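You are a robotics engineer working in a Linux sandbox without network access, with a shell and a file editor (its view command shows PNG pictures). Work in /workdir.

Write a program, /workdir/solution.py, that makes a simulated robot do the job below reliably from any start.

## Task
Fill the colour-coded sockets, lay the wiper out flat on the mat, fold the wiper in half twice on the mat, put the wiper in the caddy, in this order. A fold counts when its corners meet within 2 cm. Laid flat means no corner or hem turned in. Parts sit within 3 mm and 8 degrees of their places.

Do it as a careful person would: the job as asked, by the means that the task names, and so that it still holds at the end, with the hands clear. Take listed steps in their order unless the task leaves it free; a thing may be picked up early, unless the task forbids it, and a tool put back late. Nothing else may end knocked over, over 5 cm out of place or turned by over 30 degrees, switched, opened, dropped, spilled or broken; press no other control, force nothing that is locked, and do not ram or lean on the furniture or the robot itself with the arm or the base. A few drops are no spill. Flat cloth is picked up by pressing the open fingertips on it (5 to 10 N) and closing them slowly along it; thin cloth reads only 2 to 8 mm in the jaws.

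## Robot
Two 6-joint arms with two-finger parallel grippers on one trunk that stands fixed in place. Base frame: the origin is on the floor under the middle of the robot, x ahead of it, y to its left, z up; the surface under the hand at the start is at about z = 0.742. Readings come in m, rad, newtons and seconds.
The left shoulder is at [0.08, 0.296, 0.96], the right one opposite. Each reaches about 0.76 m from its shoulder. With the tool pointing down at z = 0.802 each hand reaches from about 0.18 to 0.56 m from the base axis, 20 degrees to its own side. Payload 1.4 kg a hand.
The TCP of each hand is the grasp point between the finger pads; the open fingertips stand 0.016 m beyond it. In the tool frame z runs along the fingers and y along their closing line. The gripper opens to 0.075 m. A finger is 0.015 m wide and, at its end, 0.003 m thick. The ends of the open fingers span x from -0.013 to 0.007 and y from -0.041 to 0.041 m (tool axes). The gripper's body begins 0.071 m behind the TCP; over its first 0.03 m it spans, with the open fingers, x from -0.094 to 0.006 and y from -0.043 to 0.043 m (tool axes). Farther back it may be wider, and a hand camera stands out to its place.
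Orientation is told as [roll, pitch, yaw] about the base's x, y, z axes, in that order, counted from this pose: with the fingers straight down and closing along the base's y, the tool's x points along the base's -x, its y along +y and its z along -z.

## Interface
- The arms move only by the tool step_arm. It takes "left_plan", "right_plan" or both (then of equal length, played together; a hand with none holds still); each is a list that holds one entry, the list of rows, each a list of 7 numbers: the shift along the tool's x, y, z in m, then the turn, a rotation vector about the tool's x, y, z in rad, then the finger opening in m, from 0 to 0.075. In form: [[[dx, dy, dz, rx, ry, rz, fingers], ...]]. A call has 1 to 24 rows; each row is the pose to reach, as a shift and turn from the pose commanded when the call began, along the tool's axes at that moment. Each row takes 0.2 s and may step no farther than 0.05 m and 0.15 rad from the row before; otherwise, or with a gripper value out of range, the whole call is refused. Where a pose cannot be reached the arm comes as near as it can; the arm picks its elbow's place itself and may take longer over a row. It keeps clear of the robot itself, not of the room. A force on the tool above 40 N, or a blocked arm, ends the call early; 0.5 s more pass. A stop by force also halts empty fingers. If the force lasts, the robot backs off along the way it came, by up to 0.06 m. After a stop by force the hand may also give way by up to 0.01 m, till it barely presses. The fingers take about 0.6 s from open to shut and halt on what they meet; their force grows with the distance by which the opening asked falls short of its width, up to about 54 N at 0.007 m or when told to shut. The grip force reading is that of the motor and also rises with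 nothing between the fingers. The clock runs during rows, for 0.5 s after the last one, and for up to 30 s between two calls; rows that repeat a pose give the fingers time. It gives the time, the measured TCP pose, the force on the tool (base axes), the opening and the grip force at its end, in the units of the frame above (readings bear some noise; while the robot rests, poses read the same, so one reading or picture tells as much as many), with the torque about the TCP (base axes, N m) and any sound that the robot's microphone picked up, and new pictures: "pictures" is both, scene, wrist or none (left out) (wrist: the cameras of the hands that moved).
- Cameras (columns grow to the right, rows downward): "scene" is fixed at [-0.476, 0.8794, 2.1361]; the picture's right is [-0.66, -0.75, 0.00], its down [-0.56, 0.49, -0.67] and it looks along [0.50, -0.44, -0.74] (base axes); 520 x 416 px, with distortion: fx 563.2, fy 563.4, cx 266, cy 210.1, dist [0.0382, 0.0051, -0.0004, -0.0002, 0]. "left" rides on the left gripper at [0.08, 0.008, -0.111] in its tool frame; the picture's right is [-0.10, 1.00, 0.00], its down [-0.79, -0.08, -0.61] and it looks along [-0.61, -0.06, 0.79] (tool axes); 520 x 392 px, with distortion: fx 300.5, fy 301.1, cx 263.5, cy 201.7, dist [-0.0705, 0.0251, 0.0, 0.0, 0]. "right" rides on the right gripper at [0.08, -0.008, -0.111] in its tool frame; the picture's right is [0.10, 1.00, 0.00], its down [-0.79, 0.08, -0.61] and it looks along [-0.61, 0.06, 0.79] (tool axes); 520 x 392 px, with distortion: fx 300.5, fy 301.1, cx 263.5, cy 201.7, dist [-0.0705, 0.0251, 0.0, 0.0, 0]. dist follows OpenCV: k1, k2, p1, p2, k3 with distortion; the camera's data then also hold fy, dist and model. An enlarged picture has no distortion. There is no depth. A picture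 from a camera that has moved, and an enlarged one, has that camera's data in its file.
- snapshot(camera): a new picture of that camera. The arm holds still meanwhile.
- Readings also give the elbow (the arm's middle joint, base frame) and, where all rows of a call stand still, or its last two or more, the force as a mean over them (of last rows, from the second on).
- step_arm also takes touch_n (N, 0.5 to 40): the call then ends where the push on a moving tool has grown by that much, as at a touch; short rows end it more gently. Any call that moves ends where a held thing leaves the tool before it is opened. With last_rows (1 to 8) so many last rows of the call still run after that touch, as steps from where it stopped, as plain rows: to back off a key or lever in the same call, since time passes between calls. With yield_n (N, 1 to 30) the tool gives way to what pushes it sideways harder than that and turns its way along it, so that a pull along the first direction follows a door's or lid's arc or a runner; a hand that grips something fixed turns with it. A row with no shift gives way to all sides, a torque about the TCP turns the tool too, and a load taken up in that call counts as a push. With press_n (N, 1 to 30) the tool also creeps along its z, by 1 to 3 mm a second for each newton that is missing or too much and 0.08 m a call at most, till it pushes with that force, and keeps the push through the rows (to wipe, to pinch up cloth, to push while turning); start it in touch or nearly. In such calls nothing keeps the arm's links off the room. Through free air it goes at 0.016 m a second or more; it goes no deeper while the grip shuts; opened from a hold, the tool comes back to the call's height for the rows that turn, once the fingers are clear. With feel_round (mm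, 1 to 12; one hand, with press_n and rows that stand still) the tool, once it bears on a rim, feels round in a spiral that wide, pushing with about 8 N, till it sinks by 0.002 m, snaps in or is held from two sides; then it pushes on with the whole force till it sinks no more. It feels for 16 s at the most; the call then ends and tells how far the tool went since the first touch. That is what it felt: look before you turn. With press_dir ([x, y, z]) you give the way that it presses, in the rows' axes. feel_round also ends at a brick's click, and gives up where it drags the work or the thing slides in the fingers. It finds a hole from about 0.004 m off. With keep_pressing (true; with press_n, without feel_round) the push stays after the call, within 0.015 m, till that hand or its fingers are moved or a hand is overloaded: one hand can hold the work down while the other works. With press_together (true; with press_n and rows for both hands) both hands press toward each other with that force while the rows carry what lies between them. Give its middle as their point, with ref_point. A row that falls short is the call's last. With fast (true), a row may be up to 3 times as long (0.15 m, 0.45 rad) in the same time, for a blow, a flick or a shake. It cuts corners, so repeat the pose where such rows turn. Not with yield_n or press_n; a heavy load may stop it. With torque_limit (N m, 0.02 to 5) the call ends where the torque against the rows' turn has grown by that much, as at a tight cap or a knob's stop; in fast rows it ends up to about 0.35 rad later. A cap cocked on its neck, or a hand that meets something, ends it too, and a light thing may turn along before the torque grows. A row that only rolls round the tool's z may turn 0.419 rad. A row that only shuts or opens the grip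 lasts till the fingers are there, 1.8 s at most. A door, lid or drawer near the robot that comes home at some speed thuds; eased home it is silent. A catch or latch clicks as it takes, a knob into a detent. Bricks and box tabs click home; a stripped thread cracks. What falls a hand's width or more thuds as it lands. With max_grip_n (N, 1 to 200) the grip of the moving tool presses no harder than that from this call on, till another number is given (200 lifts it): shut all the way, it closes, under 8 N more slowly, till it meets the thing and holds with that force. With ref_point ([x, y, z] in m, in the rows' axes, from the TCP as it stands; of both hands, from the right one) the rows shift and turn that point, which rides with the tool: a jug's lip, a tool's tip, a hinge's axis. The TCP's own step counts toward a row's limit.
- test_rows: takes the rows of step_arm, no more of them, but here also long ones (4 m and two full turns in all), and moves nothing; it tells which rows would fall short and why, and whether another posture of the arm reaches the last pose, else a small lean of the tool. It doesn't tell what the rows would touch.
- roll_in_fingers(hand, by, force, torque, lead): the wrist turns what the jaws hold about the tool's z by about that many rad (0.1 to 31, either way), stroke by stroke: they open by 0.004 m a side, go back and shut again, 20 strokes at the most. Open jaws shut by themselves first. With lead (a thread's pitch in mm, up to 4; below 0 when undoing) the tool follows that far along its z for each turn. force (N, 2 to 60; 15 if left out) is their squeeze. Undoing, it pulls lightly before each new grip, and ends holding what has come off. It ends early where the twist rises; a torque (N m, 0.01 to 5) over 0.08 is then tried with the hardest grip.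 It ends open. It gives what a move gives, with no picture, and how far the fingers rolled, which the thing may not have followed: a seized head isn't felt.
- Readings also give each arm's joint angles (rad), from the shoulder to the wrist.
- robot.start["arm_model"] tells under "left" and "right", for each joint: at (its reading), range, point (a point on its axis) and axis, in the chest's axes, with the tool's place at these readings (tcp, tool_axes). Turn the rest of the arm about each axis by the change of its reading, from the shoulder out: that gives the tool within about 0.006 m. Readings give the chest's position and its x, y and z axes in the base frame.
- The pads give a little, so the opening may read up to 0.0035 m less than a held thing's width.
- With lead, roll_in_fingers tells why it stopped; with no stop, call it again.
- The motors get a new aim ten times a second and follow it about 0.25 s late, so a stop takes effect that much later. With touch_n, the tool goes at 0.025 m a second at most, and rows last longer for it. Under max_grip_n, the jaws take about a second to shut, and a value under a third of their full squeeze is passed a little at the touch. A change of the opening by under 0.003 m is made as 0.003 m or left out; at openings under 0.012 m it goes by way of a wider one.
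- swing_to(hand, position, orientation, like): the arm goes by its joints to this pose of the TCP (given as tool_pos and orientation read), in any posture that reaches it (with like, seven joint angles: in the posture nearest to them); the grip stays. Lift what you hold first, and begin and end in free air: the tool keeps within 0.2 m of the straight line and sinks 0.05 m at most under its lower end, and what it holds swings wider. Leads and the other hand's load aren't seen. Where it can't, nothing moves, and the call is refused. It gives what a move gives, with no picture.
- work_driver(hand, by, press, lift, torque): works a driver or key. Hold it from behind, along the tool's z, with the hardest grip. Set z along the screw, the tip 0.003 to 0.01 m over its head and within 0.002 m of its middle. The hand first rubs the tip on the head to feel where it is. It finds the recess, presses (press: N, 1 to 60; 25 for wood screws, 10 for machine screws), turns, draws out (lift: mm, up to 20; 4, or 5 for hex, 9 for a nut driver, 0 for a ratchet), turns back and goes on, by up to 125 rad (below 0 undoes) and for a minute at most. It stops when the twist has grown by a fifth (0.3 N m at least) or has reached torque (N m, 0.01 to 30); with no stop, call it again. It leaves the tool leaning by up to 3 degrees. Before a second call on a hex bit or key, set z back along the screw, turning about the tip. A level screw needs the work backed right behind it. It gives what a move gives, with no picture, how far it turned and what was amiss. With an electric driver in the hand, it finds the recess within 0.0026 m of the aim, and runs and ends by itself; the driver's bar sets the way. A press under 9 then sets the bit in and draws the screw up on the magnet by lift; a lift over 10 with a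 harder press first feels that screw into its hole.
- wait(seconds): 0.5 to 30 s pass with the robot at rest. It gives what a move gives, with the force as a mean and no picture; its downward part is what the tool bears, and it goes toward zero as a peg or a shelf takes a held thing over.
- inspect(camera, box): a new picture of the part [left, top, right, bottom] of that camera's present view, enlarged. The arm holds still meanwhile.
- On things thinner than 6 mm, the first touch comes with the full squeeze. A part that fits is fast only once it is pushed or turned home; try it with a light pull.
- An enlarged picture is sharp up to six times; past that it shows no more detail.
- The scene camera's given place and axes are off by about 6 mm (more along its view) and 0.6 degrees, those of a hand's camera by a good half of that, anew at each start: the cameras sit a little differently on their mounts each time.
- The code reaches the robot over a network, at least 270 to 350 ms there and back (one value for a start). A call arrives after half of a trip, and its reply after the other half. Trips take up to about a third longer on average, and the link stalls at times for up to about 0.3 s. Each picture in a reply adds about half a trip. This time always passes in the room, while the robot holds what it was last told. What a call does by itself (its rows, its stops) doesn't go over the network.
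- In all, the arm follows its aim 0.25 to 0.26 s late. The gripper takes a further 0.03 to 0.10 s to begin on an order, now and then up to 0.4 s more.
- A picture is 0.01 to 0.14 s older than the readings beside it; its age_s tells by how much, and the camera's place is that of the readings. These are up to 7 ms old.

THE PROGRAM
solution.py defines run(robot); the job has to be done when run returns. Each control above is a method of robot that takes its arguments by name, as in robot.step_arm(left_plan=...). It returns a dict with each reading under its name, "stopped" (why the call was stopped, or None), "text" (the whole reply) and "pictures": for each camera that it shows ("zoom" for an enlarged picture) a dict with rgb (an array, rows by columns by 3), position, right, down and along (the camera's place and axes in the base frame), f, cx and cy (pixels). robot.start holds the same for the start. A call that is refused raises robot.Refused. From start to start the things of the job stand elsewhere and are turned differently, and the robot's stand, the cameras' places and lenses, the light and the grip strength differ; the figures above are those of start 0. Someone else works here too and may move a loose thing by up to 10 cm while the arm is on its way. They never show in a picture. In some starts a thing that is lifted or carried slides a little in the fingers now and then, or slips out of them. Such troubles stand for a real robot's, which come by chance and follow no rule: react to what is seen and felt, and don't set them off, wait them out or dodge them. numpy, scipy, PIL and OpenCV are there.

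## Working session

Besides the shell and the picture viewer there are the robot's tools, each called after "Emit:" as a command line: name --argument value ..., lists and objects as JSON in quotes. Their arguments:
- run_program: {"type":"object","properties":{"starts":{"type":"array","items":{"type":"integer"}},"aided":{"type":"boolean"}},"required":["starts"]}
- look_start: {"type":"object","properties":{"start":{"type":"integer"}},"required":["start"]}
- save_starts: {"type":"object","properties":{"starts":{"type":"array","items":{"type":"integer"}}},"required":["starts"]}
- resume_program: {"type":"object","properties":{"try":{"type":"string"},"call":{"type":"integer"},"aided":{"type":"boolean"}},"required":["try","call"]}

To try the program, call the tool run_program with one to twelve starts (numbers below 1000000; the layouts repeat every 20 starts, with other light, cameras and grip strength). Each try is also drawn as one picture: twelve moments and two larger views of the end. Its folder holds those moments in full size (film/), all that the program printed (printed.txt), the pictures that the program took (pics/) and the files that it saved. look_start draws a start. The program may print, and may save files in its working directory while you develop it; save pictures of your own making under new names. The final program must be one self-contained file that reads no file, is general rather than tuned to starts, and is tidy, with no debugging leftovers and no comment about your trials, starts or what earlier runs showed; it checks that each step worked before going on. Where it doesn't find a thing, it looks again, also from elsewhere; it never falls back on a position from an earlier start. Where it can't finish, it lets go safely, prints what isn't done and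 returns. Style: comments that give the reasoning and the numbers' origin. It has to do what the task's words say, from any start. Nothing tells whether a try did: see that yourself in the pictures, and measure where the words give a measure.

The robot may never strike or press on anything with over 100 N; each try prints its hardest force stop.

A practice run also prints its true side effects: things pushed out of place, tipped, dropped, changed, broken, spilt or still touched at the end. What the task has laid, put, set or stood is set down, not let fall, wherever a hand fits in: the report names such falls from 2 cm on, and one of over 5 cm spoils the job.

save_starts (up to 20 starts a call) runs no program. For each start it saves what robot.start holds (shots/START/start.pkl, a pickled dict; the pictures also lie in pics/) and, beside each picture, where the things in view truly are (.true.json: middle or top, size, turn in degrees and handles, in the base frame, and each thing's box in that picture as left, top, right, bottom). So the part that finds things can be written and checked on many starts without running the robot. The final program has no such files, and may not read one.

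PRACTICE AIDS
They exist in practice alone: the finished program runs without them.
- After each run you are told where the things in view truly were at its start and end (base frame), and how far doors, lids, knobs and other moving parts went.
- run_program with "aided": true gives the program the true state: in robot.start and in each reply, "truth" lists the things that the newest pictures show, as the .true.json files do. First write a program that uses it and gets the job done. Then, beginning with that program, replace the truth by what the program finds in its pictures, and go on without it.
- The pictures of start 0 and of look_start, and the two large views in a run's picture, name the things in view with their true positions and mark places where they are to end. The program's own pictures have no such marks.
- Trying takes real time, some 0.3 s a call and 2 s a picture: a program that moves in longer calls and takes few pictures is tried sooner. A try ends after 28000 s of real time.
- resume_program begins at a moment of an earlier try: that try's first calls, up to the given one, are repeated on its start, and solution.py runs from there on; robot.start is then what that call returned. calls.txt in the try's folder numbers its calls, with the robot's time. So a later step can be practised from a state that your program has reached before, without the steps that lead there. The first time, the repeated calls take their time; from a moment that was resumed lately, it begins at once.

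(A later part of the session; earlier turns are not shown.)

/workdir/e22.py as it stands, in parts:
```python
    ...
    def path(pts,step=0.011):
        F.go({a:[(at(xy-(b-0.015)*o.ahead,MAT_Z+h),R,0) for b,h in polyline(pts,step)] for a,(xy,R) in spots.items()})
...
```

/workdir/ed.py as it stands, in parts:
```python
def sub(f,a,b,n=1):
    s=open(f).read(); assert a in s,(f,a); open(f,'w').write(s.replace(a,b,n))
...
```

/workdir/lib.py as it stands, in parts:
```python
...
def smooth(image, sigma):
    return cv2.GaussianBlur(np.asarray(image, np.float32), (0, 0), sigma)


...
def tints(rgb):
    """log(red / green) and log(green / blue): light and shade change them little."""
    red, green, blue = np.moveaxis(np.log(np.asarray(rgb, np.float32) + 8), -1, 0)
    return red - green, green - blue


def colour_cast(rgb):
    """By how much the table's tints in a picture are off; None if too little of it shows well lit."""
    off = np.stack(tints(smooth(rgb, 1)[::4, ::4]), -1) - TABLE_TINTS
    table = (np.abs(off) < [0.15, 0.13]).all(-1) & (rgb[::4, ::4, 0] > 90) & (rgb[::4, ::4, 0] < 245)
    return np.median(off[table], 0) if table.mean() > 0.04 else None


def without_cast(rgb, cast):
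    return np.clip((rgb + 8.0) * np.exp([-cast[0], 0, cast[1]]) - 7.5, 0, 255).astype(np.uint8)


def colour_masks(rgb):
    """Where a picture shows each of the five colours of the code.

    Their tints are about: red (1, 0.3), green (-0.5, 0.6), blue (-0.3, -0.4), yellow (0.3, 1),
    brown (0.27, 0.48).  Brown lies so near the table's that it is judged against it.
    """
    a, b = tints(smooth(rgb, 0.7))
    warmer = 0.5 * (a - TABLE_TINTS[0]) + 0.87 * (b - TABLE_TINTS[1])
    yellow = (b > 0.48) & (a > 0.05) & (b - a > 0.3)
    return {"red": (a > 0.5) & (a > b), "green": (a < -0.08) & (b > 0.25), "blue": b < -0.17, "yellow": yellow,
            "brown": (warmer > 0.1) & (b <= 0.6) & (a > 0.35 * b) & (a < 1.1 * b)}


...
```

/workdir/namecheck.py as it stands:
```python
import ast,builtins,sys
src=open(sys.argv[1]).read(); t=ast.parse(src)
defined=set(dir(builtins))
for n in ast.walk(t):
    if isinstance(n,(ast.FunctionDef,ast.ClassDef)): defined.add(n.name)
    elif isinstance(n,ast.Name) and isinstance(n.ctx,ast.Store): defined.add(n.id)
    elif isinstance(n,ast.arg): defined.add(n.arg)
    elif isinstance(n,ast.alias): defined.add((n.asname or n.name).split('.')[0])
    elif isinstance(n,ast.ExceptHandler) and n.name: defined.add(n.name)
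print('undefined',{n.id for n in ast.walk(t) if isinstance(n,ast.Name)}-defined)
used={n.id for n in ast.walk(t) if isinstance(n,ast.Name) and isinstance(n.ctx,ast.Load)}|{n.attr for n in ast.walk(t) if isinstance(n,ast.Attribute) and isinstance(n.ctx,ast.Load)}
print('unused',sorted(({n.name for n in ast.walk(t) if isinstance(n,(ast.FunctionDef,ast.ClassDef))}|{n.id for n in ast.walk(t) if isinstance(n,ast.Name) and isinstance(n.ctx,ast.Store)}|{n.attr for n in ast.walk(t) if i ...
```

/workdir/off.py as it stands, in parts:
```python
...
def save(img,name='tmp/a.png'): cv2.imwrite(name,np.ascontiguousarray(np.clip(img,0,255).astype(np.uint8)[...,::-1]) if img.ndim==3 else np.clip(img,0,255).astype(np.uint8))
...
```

View /workdir/tmp/y.png

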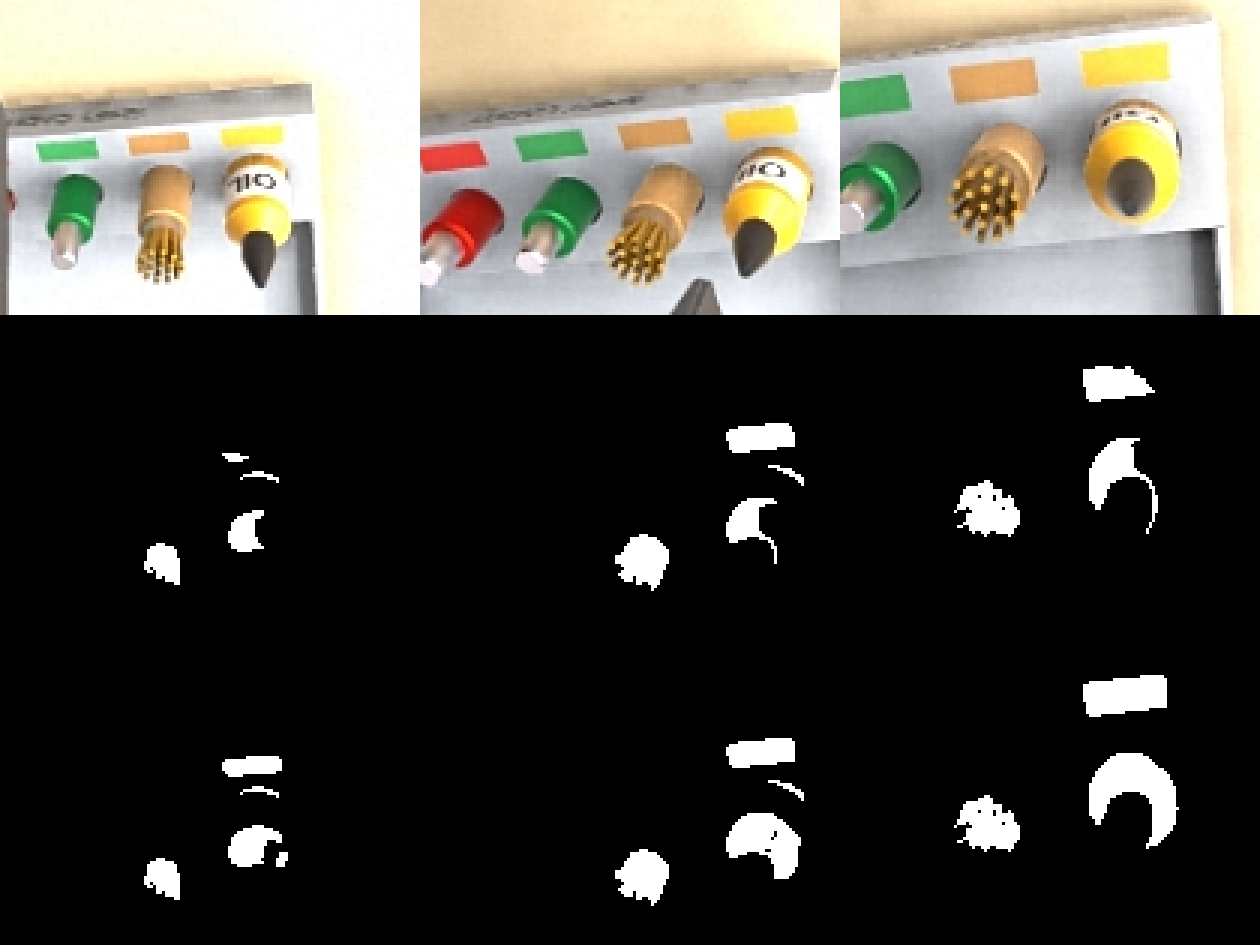

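```bash
cd /workdir && cat > e92.py <<'EOF'
from ed import sub
sub('src/15_vision.py','''    yellow = (b > 0.48) & (a > 0.05) & (b - a > 0.3)
''','''    # Overexposed, yellow has its red cut off at 255 (220 or more once the cast is out), so that green draws level.
    yellow = (b > 0.48) & ((a > 0.05) | (rgb[..., 0] > 220)) & (b - a > 0.3)
''')
EOF
PYTHONPATH=. python e92.py && cat src/[1-8]*.py > lib.py && cat src/*.py > solution.py && python namecheck.py solution.py; awk 'length>120' solution.py; grep -n "colour_masks(" solution.py; timeout 50 python - <<'EOF'
from lib import *
from PIL import Image,ImageDraw
import glob,os
res=[]
for d in sorted(glob.glob('runs/20[12]_*')+glob.glob('runs/194_*')):
    fs=[f for f in sorted(glob.glob(d+'/pics/*_left.png')) if 45<=int(os.path.basename(f)[:3])<=110][:4]
    best=None
    for f in fs:
        rgb=np.asarray(Image.open(f).convert('RGB')); c=colour_cast(rgb)
        rgb=without_cast(rgb,c if c is not None else [0,0])
        a,b=tints(smooth(rgb,0.7)); new=colour_masks(rgb)['yellow']&~(a>0.05)
        if best is None or new.sum()>best[0]: best=(int(new.sum()),f,rgb,new)
    res.append(best)
res.sort(key=lambda r:-r[0]); print([(r[0],r[1].split('/')[1][-3:]) for r in res])
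ims=[]
for n,f,rgb,new in res[:3]:
    o=rgb.copy(); o[new]=255,0,255; ims.append(o)
Image.fromarray(np.hstack(ims)).save('tmp/y.png')
EOF
```

```text
undefined set()
unused ['_', '__init__']
204:def colour_masks(rgb):
903:            camera.colours = colour_masks(camera.rgb)
1490:        seen, red = seen + weight, red + weight * sample(colour_masks(camera.rgb)["red"], pixels)
[(459, '167'), (74, '144'), (10, '141'), (6, '146'), (5, '168'), (4, '160'), (1, '137'), (1, '151'), (0, '136'), (0, '138'), (0, '139'), (0, '140'), (0, '142'), (0, '143'), (0, '145'), (0, '148'), (0, '152'), (0, '136'), (0, '147'), (0, '149'), (0, '150'), (0, '153'), (0, '154'), (0, '155'), (0, '156'), (0, '157'), (0, '158'), (0, '159'), (0, '161'), (0, '162'), (0, '163'), (0, '164'), (0, '165'), (0, '166'), (0, '169'), (0, '170')]
```

View /workdir/tmp/y.png

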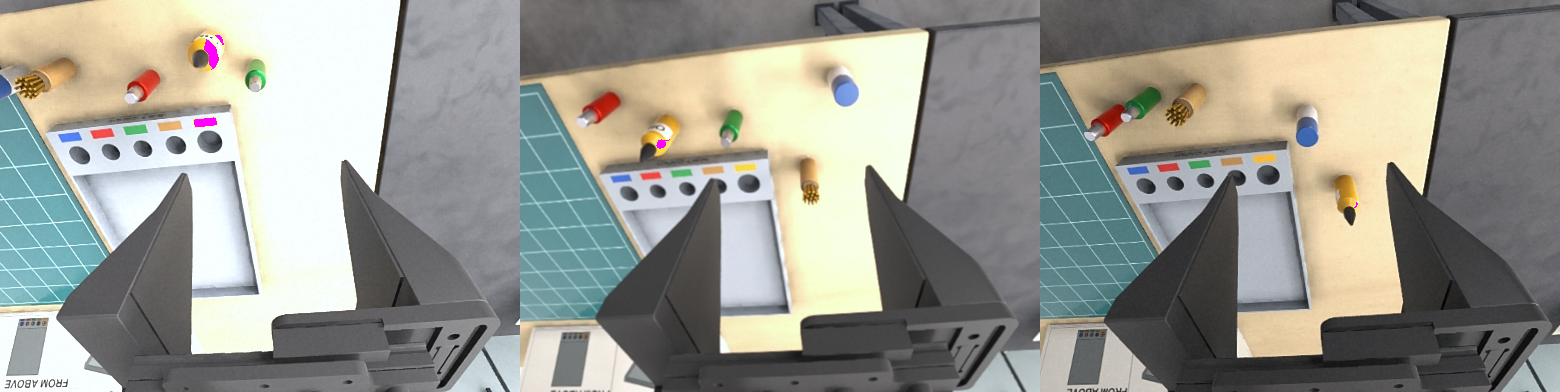

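Emit:
run_program --starts '[167,171,172,173,174,175,176,177,178,179,180,181]'

```text
start 167: the program ran to its end; ended at 571 s after 331 calls; force stops 0; side effects: none; picture: runs/203_start167/film.png
truly, at the start (base frame, m): oil dropper middle [0.282, 0.323, 0.782], turned -111.0 degrees; tip brush middle [0.286, 0.163, 0.776], turned -98.0 degrees; green gauge middle [0.31, 0.366, 0.773], turned 90.0 degrees; red gauge middle [0.308, 0.251, 0.773], turned -119.0 degrees; wax stick middle [0.287, 0.109, 0.771], turned -105.0 degrees; wiper middle [0.437, -0.412, 0.742], its own corners [[0.281, -0.269, 0.744], [0.26, -0.535, 0.742], [0.597, -0.562, 0.741], [0.614, -0.284, 0.743]], 99% lying open; mat top [0.47, -0.12, 0.742], turned -90.0 degrees; caddy top [0.538, 0.225, 0.744], turned -90.0 degrees; caddy middle [0.51, 0.225, 0.752], turned -90.0 degrees
truly, at the end (base frame, m): oil dropper middle [0.378, 0.306, 0.786], turned -83.0 degrees; tip brush middle [0.379, 0.264, 0.78], turned -86.0 degrees; green gauge middle [0.378, 0.224, 0.776], turned 110.0 degrees; red gauge middle [0.378, 0.184, 0.776], turned -86.0 degrees; wax stick middle [0.379, 0.144, 0.774], turned -55.0 degrees; wiper middle [0.509, 0.221, 0.748], its own corners [[0.586, 0.156, 0.758], [0.59, 0.158, 0.745], [0.591, 0.157, 0.747], [0.586, 0.152, 0.756]], 26% lying open; mat top [0.47, -0.12, 0.742], turned -90.0 degrees; caddy top [0.538, 0.225, 0.744], turned -90.0 degrees; caddy middle [0.51, 0.225, 0.752], turned -90.0 degrees
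truly, parts that move: spares box lid flap turns from 90 (shut) to 0 (open) degrees: 0 at the start, 0 to 0 on the way, 0 at the end
done: the parts are in their sockets and the folded wiper is in the caddy

start 171: the program ran to its end; ended at 634 s after 384 calls; force stops 0; side effects: none; picture: runs/203_start171/film.png
truly, at the start (base frame, m): oil dropper middle [0.296, 0.458, 0.782], turned 135.0 degrees; tip brush middle [0.296, 0.29, 0.776], turned 40.0 degrees; green gauge middle [0.285, 0.353, 0.773], turned -71.0 degrees; red gauge middle [0.377, 0.485, 0.773], turned -61.0 degrees; wax stick middle [0.456, 0.438, 0.771], turned -56.0 degrees; wiper middle [0.389, -0.453, 0.741], its own corners [[0.229, -0.315, 0.742], [0.217, -0.582, 0.74], [0.554, -0.597, 0.741], [0.561, -0.319, 0.741]], 99% lying open; mat top [0.47, -0.07, 0.742], turned -90.0 degrees; caddy top [0.538, 0.275, 0.744], turned -90.0 degrees; caddy middle [0.51, 0.275, 0.752], turned -90.0 degrees
truly, at the end (base frame, m): oil dropper middle [0.378, 0.354, 0.786], turned 163.0 degrees; tip brush middle [0.378, 0.314, 0.78], turned 68.0 degrees; green gauge middle [0.377, 0.275, 0.776], turned -94.0 degrees; red gauge middle [0.378, 0.235, 0.776], turned -31.0 degrees; wax stick middle [0.378, 0.194, 0.774], turned -60.0 degrees; wiper middle [0.513, 0.29, 0.747], its own corners [[0.585, 0.219, 0.755], [0.583, 0.216, 0.745], [0.583, 0.212, 0.747], [0.584, 0.212, 0.751]], 26% lying open; mat top [0.47, -0.07, 0.742], turned -90.0 degrees; caddy top [0.538, 0.275, 0.744], turned -90.0 degrees; caddy middle [0.51, 0.275, 0.752], turned -90.0 degrees
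truly, parts that move: spares box lid flap turns from 90 (shut) to 0 (open) degrees: 0 at the start, 0 to 0 on the way, 0 at the end
done: the parts are in their sockets and the folded wiper is in the caddy

start 172: the program ran to its end; ended at 582 s after 359 calls; force stops 0; side effects: none; picture: runs/203_start172/film.png
truly, at the start (base frame, m): oil dropper middle [0.37, 0.428, 0.782], turned -7.0 degrees; tip brush middle [0.31, 0.383, 0.776], turned -170.0 degrees; green gauge middle [0.318, 0.448, 0.773], turned -103.0 degrees; red gauge middle [0.246, 0.38, 0.773], turned 104.0 degrees; wax stick middle [0.295, 0.314, 0.771], turned -47.0 degrees; wiper middle [0.513, -0.455, 0.741], its own corners [[0.334, -0.343, 0.742], [0.362, -0.609, 0.742], [0.698, -0.572, 0.741], [0.663, -0.296, 0.741]], 99% lying open; mat top [0.47, -0.07, 0.742], turned -90.0 degrees; caddy top [0.538, 0.275, 0.744], turned -90.0 degrees; caddy middle [0.51, 0.275, 0.752], turned -90.0 degrees
truly, at the end (base frame, m): oil dropper middle [0.378, 0.354, 0.786], turned 21.0 degrees; tip brush middle [0.377, 0.315, 0.78], turned -142.0 degrees; green gauge middle [0.378, 0.275, 0.776], turned -79.0 degrees; red gauge middle [0.378, 0.234, 0.776], turned 154.0 degrees; wax stick middle [0.378, 0.195, 0.774], turned -41.0 degrees; wiper middle [0.506, 0.285, 0.748], its own corners [[0.582, 0.22, 0.757], [0.581, 0.216, 0.745], [0.584, 0.216, 0.747], [0.583, 0.216, 0.755]], 26% lying open; mat top [0.47, -0.07, 0.742], turned -90.0 degrees; caddy top [0.538, 0.275, 0.744], turned -90.0 degrees; caddy middle [0.51, 0.275, 0.752], turned -90.0 degrees
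truly, parts that move: spares box lid flap turns from 90 (shut) to 0 (open) degrees: 0 at the start, 0 to 0 on the way, 0 at the end
done: the parts are in their sockets and the folded wiper is in the caddy

start 173: the program ran to its end; ended at 571 s after 354 calls; force stops 0; side effects: none; picture: runs/203_start173/film.png
truly, at the start (base frame, m): oil dropper middle [0.348, 0.388, 0.782], turned -39.0 degrees; tip brush middle [0.267, 0.164, 0.776], turned 2.0 degrees; green gauge middle [0.259, 0.267, 0.773], turned -45.0 degrees; red gauge middle [0.194, 0.119, 0.773], turned 40.0 degrees; wax stick middle [0.236, 0.429, 0.771], turned -58.0 degrees; wiper middle [0.437, -0.477, 0.742], its own corners [[0.231, -0.427, 0.742], [0.342, -0.67, 0.742], [0.649, -0.529, 0.741], [0.529, -0.279, 0.743]], 99% lying open; mat top [0.42, -0.12, 0.742], turned -90.0 degrees; caddy top [0.488, 0.225, 0.744], turned -90.0 degrees; caddy middle [0.46, 0.225, 0.752], turned -90.0 degrees; spares box lid flap middle [0.39, 0.805, 0.741], turned to 0.0 degrees (shut 90.0, open 0.0)
truly, at the end (base frame, m): oil dropper middle [0.328, 0.304, 0.786], turned -10.0 degrees; tip brush middle [0.328, 0.265, 0.78], turned 45.0 degrees; green gauge middle [0.327, 0.225, 0.776], turned -68.0 degrees; red gauge middle [0.329, 0.185, 0.776], turned 80.0 degrees; wax stick middle [0.328, 0.144, 0.774], turned -63.0 degrees; wiper middle [0.476, 0.224, 0.748], its own corners [[0.553, 0.159, 0.758], [0.556, 0.16, 0.745], [0.559, 0.16, 0.747], [0.555, 0.157, 0.757]], 26% lying open; mat top [0.42, -0.12, 0.742], turned -90.0 degrees; caddy top [0.488, 0.225, 0.744], turned -90.0 degrees; caddy middle [0.46, 0.225, 0.752], turned -90.0 degrees; spares box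 lid flap middle [0.39, 0.805, 0.741], turned to 0.0 degrees (shut 90.0, open 0.0)
truly, parts that move: spares box lid flap turns from 90 (shut) to 0 (open) degrees: 0 at the start, 0 to 0 on the way, 0 at the end
done: the parts are in their sockets and the folded wiper is in the caddy

start 174: the program ran to its end; ended at 614 s after 369 calls; force stops 0; side effects: none; picture: runs/203_start174/film.png
truly, at the start (base frame, m): oil dropper middle [0.457, 0.541, 0.782], turned -83.0 degrees; tip brush middle [0.304, 0.335, 0.776], turned 121.0 degrees; green gauge middle [0.265, 0.554, 0.773], turned 172.0 degrees; red gauge middle [0.275, 0.235, 0.773], turned -110.0 degrees; wax stick middle [0.292, 0.285, 0.771], turned 85.0 degrees; wiper middle [0.488, -0.35, 0.742], its own corners [[0.297, -0.258, 0.742], [0.355, -0.518, 0.742], [0.685, -0.446, 0.741], [0.62, -0.176, 0.743]], 99% lying open; mat top [0.47, -0.02, 0.742], turned -90.0 degrees; caddy top [0.538, 0.325, 0.744], turned -90.0 degrees; caddy middle [0.51, 0.325, 0.752], turned -90.0 degrees
truly, at the end (base frame, m): oil dropper middle [0.377, 0.404, 0.786], turned -54.0 degrees; tip brush middle [0.378, 0.365, 0.78], turned 141.0 degrees; green gauge middle [0.377, 0.325, 0.776], turned 157.0 degrees; red gauge middle [0.378, 0.285, 0.776], turned -83.0 degrees; wax stick middle [0.377, 0.244, 0.774], turned -154.0 degrees; wiper middle [0.522, 0.319, 0.748], its own corners [[0.593, 0.249, 0.759], [0.591, 0.248, 0.745], [0.591, 0.239, 0.746], [0.594, 0.246, 0.757]], 26% lying open; mat top [0.47, -0.02, 0.742], turned -90.0 degrees; caddy top [0.538, 0.325, 0.744], turned -90.0 degrees; caddy middle [0.51, 0.325, 0.752], turned -90.0 degrees
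truly, parts that move: spares box lid flap turns from 90 (shut) to 0 (open) degrees: 0 at the start, 0 to 0 on the way, 0 at the end
done: the parts are in their sockets and the folded wiper is in the caddy

start 175: the program ran to its end; ended at 597 s after 349 calls; force stops 0; side effects: none; picture: runs/203_start175/film.png
truly, at the start (base frame, m): oil dropper middle [0.399, 0.428, 0.782], turned 24.0 degrees; tip brush middle [0.331, 0.428, 0.776], turned -46.0 degrees; green gauge middle [0.31, 0.304, 0.773], turned -88.0 degrees; red gauge middle [0.305, 0.19, 0.773], turned -80.0 degrees; wax stick middle [0.262, 0.303, 0.771], turned 6.0 degrees; wiper middle [0.42, -0.393, 0.742], its own corners [[0.221, -0.321, 0.742], [0.305, -0.575, 0.742], [0.626, -0.468, 0.741], [0.533, -0.205, 0.743]], 99% lying open; mat top [0.47, -0.07, 0.742], turned -90.0 degrees; caddy top [0.538, 0.275, 0.744], turned -90.0 degrees; caddy middle [0.51, 0.275, 0.752], turned -90.0 degrees
truly, at the end (base frame, m): oil dropper middle [0.377, 0.355, 0.786], turned 18.0 degrees; tip brush middle [0.379, 0.315, 0.78], turned -130.0 degrees; green gauge middle [0.378, 0.274, 0.776], turned -102.0 degrees; red gauge middle [0.378, 0.234, 0.776], turned -52.0 degrees; wax stick middle [0.378, 0.194, 0.774], turned 11.0 degrees; wiper middle [0.517, 0.269, 0.748], its own corners [[0.597, 0.205, 0.755], [0.592, 0.204, 0.745], [0.596, 0.204, 0.747], [0.598, 0.202, 0.756]], 26% lying open; mat top [0.47, -0.07, 0.742], turned -90.0 degrees; caddy top [0.538, 0.275, 0.744], turned -90.0 degrees; caddy middle [0.51, 0.275, 0.752], turned -90.0 degrees
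truly, parts that move: spares box lid flap turns from 90 (shut) to 0 (open) degrees: 0 at the start, 0 to 0 on the way, 0 at the end
trying again: the tip brush is out of reach
done: the parts are in their sockets and the folded wiper is in the caddy

start 176: the program ran to its end; ended at 580 s after 343 calls; force stops 0; side effects: none; picture: runs/203_start176/film.png
truly, at the start (base frame, m): oil dropper middle [0.355, 0.349, 0.782], turned -24.0 degrees; tip brush middle [0.338, 0.209, 0.776], turned -52.0 degrees; green gauge middle [0.349, 0.287, 0.773], turned 39.0 degrees; red gauge middle [0.325, 0.49, 0.773], turned -51.0 degrees; wax stick middle [0.395, 0.424, 0.771], turned 179.0 degrees; wiper middle [0.516, -0.388, 0.742], its own corners [[0.324, -0.298, 0.742], [0.384, -0.558, 0.742], [0.713, -0.482, 0.741], [0.646, -0.212, 0.743]], 99% lying open; mat top [0.52, -0.07, 0.742], turned -90.0 degrees; caddy top [0.588, 0.275, 0.744], turned -90.0 degrees; spares box lid flap middle [0.49, 0.855, 0.741], turned to 0.0 degrees (shut 90.0, open 0.0); caddy middle [0.56, 0.275, 0.752], turned -90.0 degrees; spares box right lid wing middle [0.369, 0.954, 0.741], turned to 0.0 degrees (shut 90.0, open 0.0)
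truly, at the end (base frame, m): oil dropper middle [0.427, 0.355, 0.786], turned -7.0 degrees; tip brush middle [0.428, 0.316, 0.78], turned -32.0 degrees; green gauge middle [0.428, 0.275, 0.776], turned 16.0 degrees; red gauge middle [0.428, 0.234, 0.776], turned -23.0 degrees; wax stick middle [0.428, 0.194, 0.774], turned 173.0 degrees; wiper middle [0.559, 0.276, 0.748], its own corners [[0.642, 0.221, 0.759], [0.639, 0.214, 0.745], [0.642, 0.214, 0.747], [0.642, 0.217, 0.759]], 26% lying open; mat top [0.52, -0.07, 0.742], turned -90.0 degrees; caddy top [0.588, 0.275, 0.744], turned -90.0 degrees; caddy middle [0.56, 0.275, 0.752], turned -90.0 degrees
truly, parts that move: spares box lid flap turns from 90 (shut) to 0 (open) degrees: 0 at the start, 0 to 0 on the way, 0 at the end; spares box right lid wing turns from 90 (shut) to 0 (open) degrees: 0 at the start, 0 to 0 on the way, 0 at the end
done: the parts are in their sockets and the folded wiper is in the caddy

start 177: the program ran to its end; ended at 711 s after 431 calls; force stops 0; side effects: none; picture: runs/203_start177/film.png
truly, at the start (base frame, m): oil dropper middle [0.29, 0.194, 0.782], turned 59.0 degrees; tip brush middle [0.414, 0.497, 0.776], turned -77.0 degrees; green gauge middle [0.292, 0.372, 0.773], turned -7.0 degrees; red gauge middle [0.49, 0.452, 0.773], turned -22.0 degrees; wax stick middle [0.254, 0.414, 0.771], turned 46.0 degrees; wiper middle [0.43, -0.436, 0.741], its own corners [[0.224, -0.386, 0.742], [0.335, -0.629, 0.742], [0.642, -0.489, 0.741], [0.522, -0.238, 0.743]], 99% lying open; mat top [0.47, -0.07, 0.742], turned -90.0 degrees; caddy top [0.538, 0.275, 0.744], turned -90.0 degrees; caddy middle [0.51, 0.275, 0.752], turned -90.0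 degrees
truly, at the end (base frame, m): oil dropper middle [0.378, 0.354, 0.786], turned 88.0 degrees; tip brush middle [0.379, 0.314, 0.78], turned -60.0 degrees; green gauge middle [0.377, 0.274, 0.776], turned -29.0 degrees; red gauge middle [0.378, 0.234, 0.776], turned 16.0 degrees; wax stick middle [0.377, 0.195, 0.774], turned 40.0 degrees; wiper middle [0.506, 0.274, 0.749], its own corners [[0.586, 0.21, 0.757], [0.577, 0.203, 0.745], [0.591, 0.214, 0.746], [0.584, 0.204, 0.76]], 26% lying open; mat top [0.47, -0.07, 0.742], turned -90.0 degrees; caddy top [0.538, 0.275, 0.744], turned -90.0 degrees; caddy middle [0.51, 0.275, 0.752], turned -90.0 degrees
truly, parts that move: spares box lid flap turns from 90 (shut) to 0 (open) degrees: 0 at the start, 0 to 0 on the way, 0 at the end
done: the parts are in their sockets and the folded wiper is in the caddy

start 178: the program ran to its end; ended at 620 s after 371 calls; force stops 0; side effects: none; picture: runs/203_start178/film.png
truly, at the start (base frame, m): oil dropper middle [0.517, 0.487, 0.782], turned 81.0 degrees; tip brush middle [0.409, 0.236, 0.776], turned 48.0 degrees; green gauge middle [0.445, 0.529, 0.773], turned 105.0 degrees; red gauge middle [0.455, 0.569, 0.773], turned 98.0 degrees; wax stick middle [0.373, 0.411, 0.771], turned -160.0 degrees; wiper middle [0.511, -0.372, 0.741], its own corners [[0.396, -0.195, 0.744], [0.309, -0.448, 0.739], [0.629, -0.556, 0.741], [0.714, -0.291, 0.741]], 99% lying open; mat top [0.57, -0.02, 0.742], turned -90.0 degrees
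truly, at the end (base frame, m): oil dropper middle [0.478, 0.405, 0.786], turned -170.0 degrees; tip brush middle [0.479, 0.364, 0.78], turned 67.0 degrees; green gauge middle [0.478, 0.324, 0.776], turned 90.0 degrees; red gauge middle [0.478, 0.284, 0.776], turned 58.0 degrees; wax stick middle [0.478, 0.244, 0.774], turned -166.0 degrees; wiper middle [0.608, 0.337, 0.748], its own corners [[0.685, 0.275, 0.757], [0.69, 0.273, 0.745], [0.692, 0.272, 0.747], [0.687, 0.272, 0.756]], 25% lying open; mat top [0.57, -0.02, 0.742], turned -90.0 degrees; caddy top [0.638, 0.325, 0.744], turned -90.0 degrees; caddy middle [0.61, 0.325, 0.752], turned -90.0 degrees
truly, parts that move: spares box lid flap turns from 90 (shut) to 0 (open) degrees: 0 at the start, 0 to 0 on the way, 0 at the end; spares box right lid wing turns from 90 (shut) to 0 (open) degrees: 0 at the start, 0 to 0 on the way, 0 at the end
done: the parts are in their sockets and the folded wiper is in the caddy

start 179: the program ran to its end; ended at 615 s after 368 calls; force stops 0; side effects: none; picture: runs/203_start179/film.png
truly, at the start (base frame, m): oil dropper middle [0.256, 0.283, 0.782], turned -114.0 degrees; tip brush middle [0.244, 0.187, 0.776], turned -59.0 degrees; green gauge middle [0.306, 0.443, 0.773], turned 87.0 degrees; red gauge middle [0.252, 0.375, 0.773], turned 92.0 degrees; wax stick middle [0.229, 0.452, 0.771], turned 92.0 degrees; wiper middle [0.401, -0.454, 0.741], its own corners [[0.279, -0.281, 0.742], [0.202, -0.537, 0.742], [0.527, -0.633, 0.741], [0.601, -0.365, 0.741]], 99% lying open; mat top [0.42, -0.07, 0.742], turned -90.0 degrees; caddy top [0.488, 0.275, 0.744], turned -90.0 degrees; caddy middle [0.46, 0.275, 0.752], turned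 -90.0 degrees
truly, at the end (base frame, m): oil dropper middle [0.327, 0.355, 0.786], turned -85.0 degrees; tip brush middle [0.328, 0.315, 0.78], turned -38.0 degrees; green gauge middle [0.327, 0.275, 0.776], turned 64.0 degrees; red gauge middle [0.328, 0.234, 0.776], turned 121.0 degrees; wax stick middle [0.328, 0.194, 0.774], turned 89.0 degrees; wiper middle [0.479, 0.271, 0.748], its own corners [[0.565, 0.215, 0.756], [0.561, 0.213, 0.745], [0.565, 0.213, 0.747], [0.563, 0.21, 0.756]], 26% lying open; mat top [0.42, -0.07, 0.742], turned -90.0 degrees; caddy top [0.488, 0.275, 0.744], turned -90.0 degrees; caddy middle [0.46, 0.275, 0.752], turned -90.0 degrees
truly, parts that move: spares box lid flap turns from 90 (shut) to 0 (open) degrees: 0 at the start, 0 to 0 on the way, 0 at the end
done: the parts are in their sockets and the folded wiper is in the caddy

start 180: the program ran to its end; ended at 523 s after 318 calls; force stops 0; side effects: none; picture: runs/203_start180/film.png
truly, at the start (base frame, m): oil dropper middle [0.234, 0.334, 0.782], turned 131.0 degrees; tip brush middle [0.233, 0.413, 0.776], turned 118.0 degrees; green gauge middle [0.215, 0.179, 0.773], turned -56.0 degrees; red gauge middle [0.249, 0.243, 0.773], turned -59.0 degrees; wax stick middle [0.323, 0.478, 0.771], turned -139.0 degrees; wiper middle [0.451, -0.362, 0.742], its own corners [[0.273, -0.248, 0.744], [0.298, -0.513, 0.742], [0.634, -0.481, 0.741], [0.603, -0.205, 0.743]], 99% lying open; mat top [0.42, -0.07, 0.742], turned -90.0 degrees; caddy top [0.488, 0.275, 0.744], turned -90.0 degrees; caddy middle [0.46, 0.275, 0.752], turned -90.0 degrees
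truly, at the end (base frame, m): oil dropper middle [0.328, 0.354, 0.786], turned 159.0 degrees; tip brush middle [0.328, 0.315, 0.78], turned 138.0 degrees; green gauge middle [0.328, 0.275, 0.776], turned -79.0 degrees; red gauge middle [0.328, 0.234, 0.776], turned -29.0 degrees; wax stick middle [0.328, 0.194, 0.774], turned -145.0 degrees; wiper middle [0.476, 0.271, 0.748], its own corners [[0.556, 0.206, 0.755], [0.555, 0.207, 0.745], [0.559, 0.207, 0.746], [0.556, 0.203, 0.755]], 27% lying open; mat top [0.42, -0.07, 0.742], turned -90.0 degrees; caddy top [0.488, 0.275, 0.744], turned -90.0 degrees; caddy middle [0.46, 0.275, 0.752], turned -90.0 degrees
truly, parts that move: spares box lid flap turns from 90 (shut) to 0 (open) degrees: 0 at the start, 0 to 0 on the way, 0 at the end
done: the parts are in their sockets and the folded wiper is in the caddy

start 181: the program ran to its end; ended at 620 s after 365 calls; force stops 0; side effects: none; picture: runs/203_start181/film.png
truly, at the start (base frame, m): oil dropper middle [0.465, 0.4, 0.782], turned 36.0 degrees; tip brush middle [0.326, 0.24, 0.776], turned -17.0 degrees; green gauge middle [0.323, 0.188, 0.773], turned 18.0 degrees; red gauge middle [0.338, 0.142, 0.773], turned 11.0 degrees; wax stick middle [0.365, 0.359, 0.771], turned 67.0 degrees; wiper middle [0.492, -0.408, 0.742], its own corners [[0.289, -0.349, 0.742], [0.388, -0.597, 0.742], [0.702, -0.471, 0.741], [0.594, -0.214, 0.743]], 99% lying open; mat top [0.52, -0.12, 0.742], turned -90.0 degrees; caddy top [0.588, 0.225, 0.744], turned -90.0 degrees; caddy middle [0.56, 0.225, 0.752], turned -90.0 degrees
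truly, at the end (base frame, m): oil dropper middle [0.428, 0.304, 0.786], turned 65.0 degrees; tip brush middle [0.427, 0.264, 0.78], turned 2.0 degrees; green gauge middle [0.428, 0.225, 0.776], turned 73.0 degrees; red gauge middle [0.428, 0.184, 0.776], turned 73.0 degrees; wax stick middle [0.428, 0.145, 0.774], turned 62.0 degrees; wiper middle [0.564, 0.217, 0.748], its own corners [[0.645, 0.152, 0.753], [0.64, 0.153, 0.745], [0.644, 0.152, 0.746], [0.642, 0.146, 0.757]], 25% lying open; mat top [0.52, -0.12, 0.742], turned -90.0 degrees; caddy top [0.588, 0.225, 0.744], turned -90.0 degrees; caddy middle [0.56, 0.225, 0.752], turned -90.0 degrees
truly, parts that move: spares box lid flap turns from 90 (shut) to 0 (open) degrees: 0 at the start, 0 to 0 on the way, 0 at the end
done: the parts are in their sockets and the folded wiper is in the caddy
```

```bash
cd /workdir && cp solution.py tmp/final_v6.py && python - <<'EOF'
import numpy as np
C={167:[[0.586, 0.156, 0.758], [0.59, 0.158, 0.745], [0.591, 0.157, 0.747], [0.586, 0.152, 0.756]],
171:[[0.585, 0.219, 0.755], [0.583, 0.216, 0.745], [0.583, 0.212, 0.747], [0.584, 0.212, 0.751]],
172:[[0.582, 0.22, 0.757], [0.581, 0.216, 0.745], [0.584, 0.216, 0.747], [0.583, 0.216, 0.755]],
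173:[[0.553, 0.159, 0.758], [0.556, 0.16, 0.745], [0.559, 0.16, 0.747], [0.555, 0.157, 0.757]],
174:[[0.593, 0.249, 0.759], [0.591, 0.248, 0.745], [0.591, 0.239, 0.746], [0.594, 0.246, 0.757]],
175:[[0.597, 0.205, 0.755], [0.592, 0.204, 0.745], [0.596, 0.204, 0.747], [0.598, 0.202, 0.756]],
176:[[0.642, 0.221, 0.759], [0.639, 0.214, 0.745], [0.642, 0.214, 0.747], [0.642, 0.217, 0.759]],
177:[[0.586, 0.21, 0.757], [0.577, 0.203, 0.745], [0.591, 0.214, 0.746], [0.584, 0.204, 0.76]],
178:[[0.685, 0.275, 0.757], [0.69, 0.273, 0.745], [0.692, 0.272, 0.747], [0.687, 0.272, 0.756]],
179:[[0.565, 0.215, 0.756], [0.561, 0.213, 0.745], [0.565, 0.213, 0.747], [0.563, 0.21, 0.756]],
180:[[0.556, 0.206, 0.755], [0.555, 0.207, 0.745], [0.559, 0.207, 0.746], [0.556, 0.203, 0.755]],
181:[[0.645, 0.152, 0.753], [0.64, 0.153, 0.745], [0.644, 0.152, 0.746], [0.642, 0.146, 0.757]]}
for k,c in C.items():
    c=np.array(c)*1000; d=np.linalg.norm(c[:,None]-c,axis=-1)
    print(k,'%.1f'%d.max(),end='; ')
from PIL import Image,ImageDraw
S=Image.new('RGB',(400*4,320*3))
for i,k in enumerate(C):
    im=Image.open(f'runs/203_start{k}/film.png').convert('RGB'); w,h=im.size
    im=im.crop((70,h-400,570,h)).resize((400,320)); ImageDraw.Draw(im).text((3,3),str(k),fill='magenta'); S.paste(im,(400*(i%4),320*(i//4)))
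S.save('tmp/ends.png')
EOF
echo; cat src/*.py | cmp - solution.py && echo same; grep -nE "open\(|pickle|truth|/workdir|imwrite|\.save\(|start [0-9]|trial" solution.py; grep -n "^import\|^from" solution.py; wc -l solution.py
```

```text
167 13.7; 171 10.8; 172 12.7; 173 13.4; 174 16.5; 175 12.7; 176 15.9; 177 18.6; 178 13.2; 179 11.9; 180 10.8; 181 14.0; 
same
8:import copy
9:from contextlib import suppress
11:import cv2
12:import numpy as np
13:from scipy import ndimage
14:from scipy.optimize import least_squares
15:from scipy.spatial.transform import Rotation
2267 solution.py
```

View /workdir/tmp/ends.png

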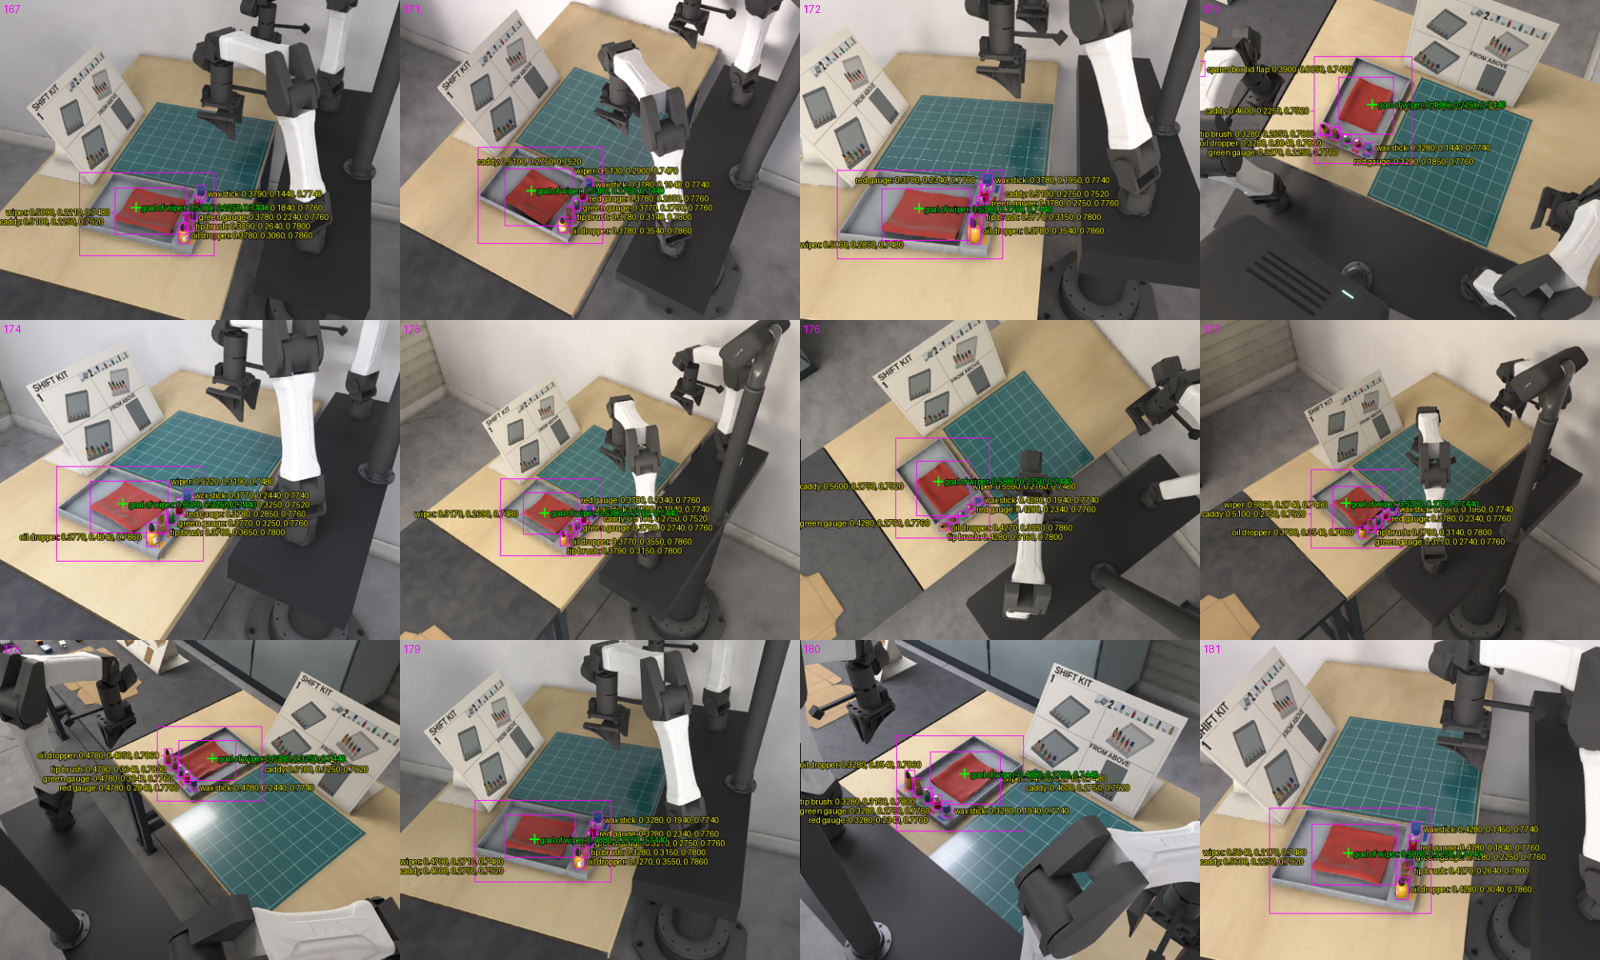

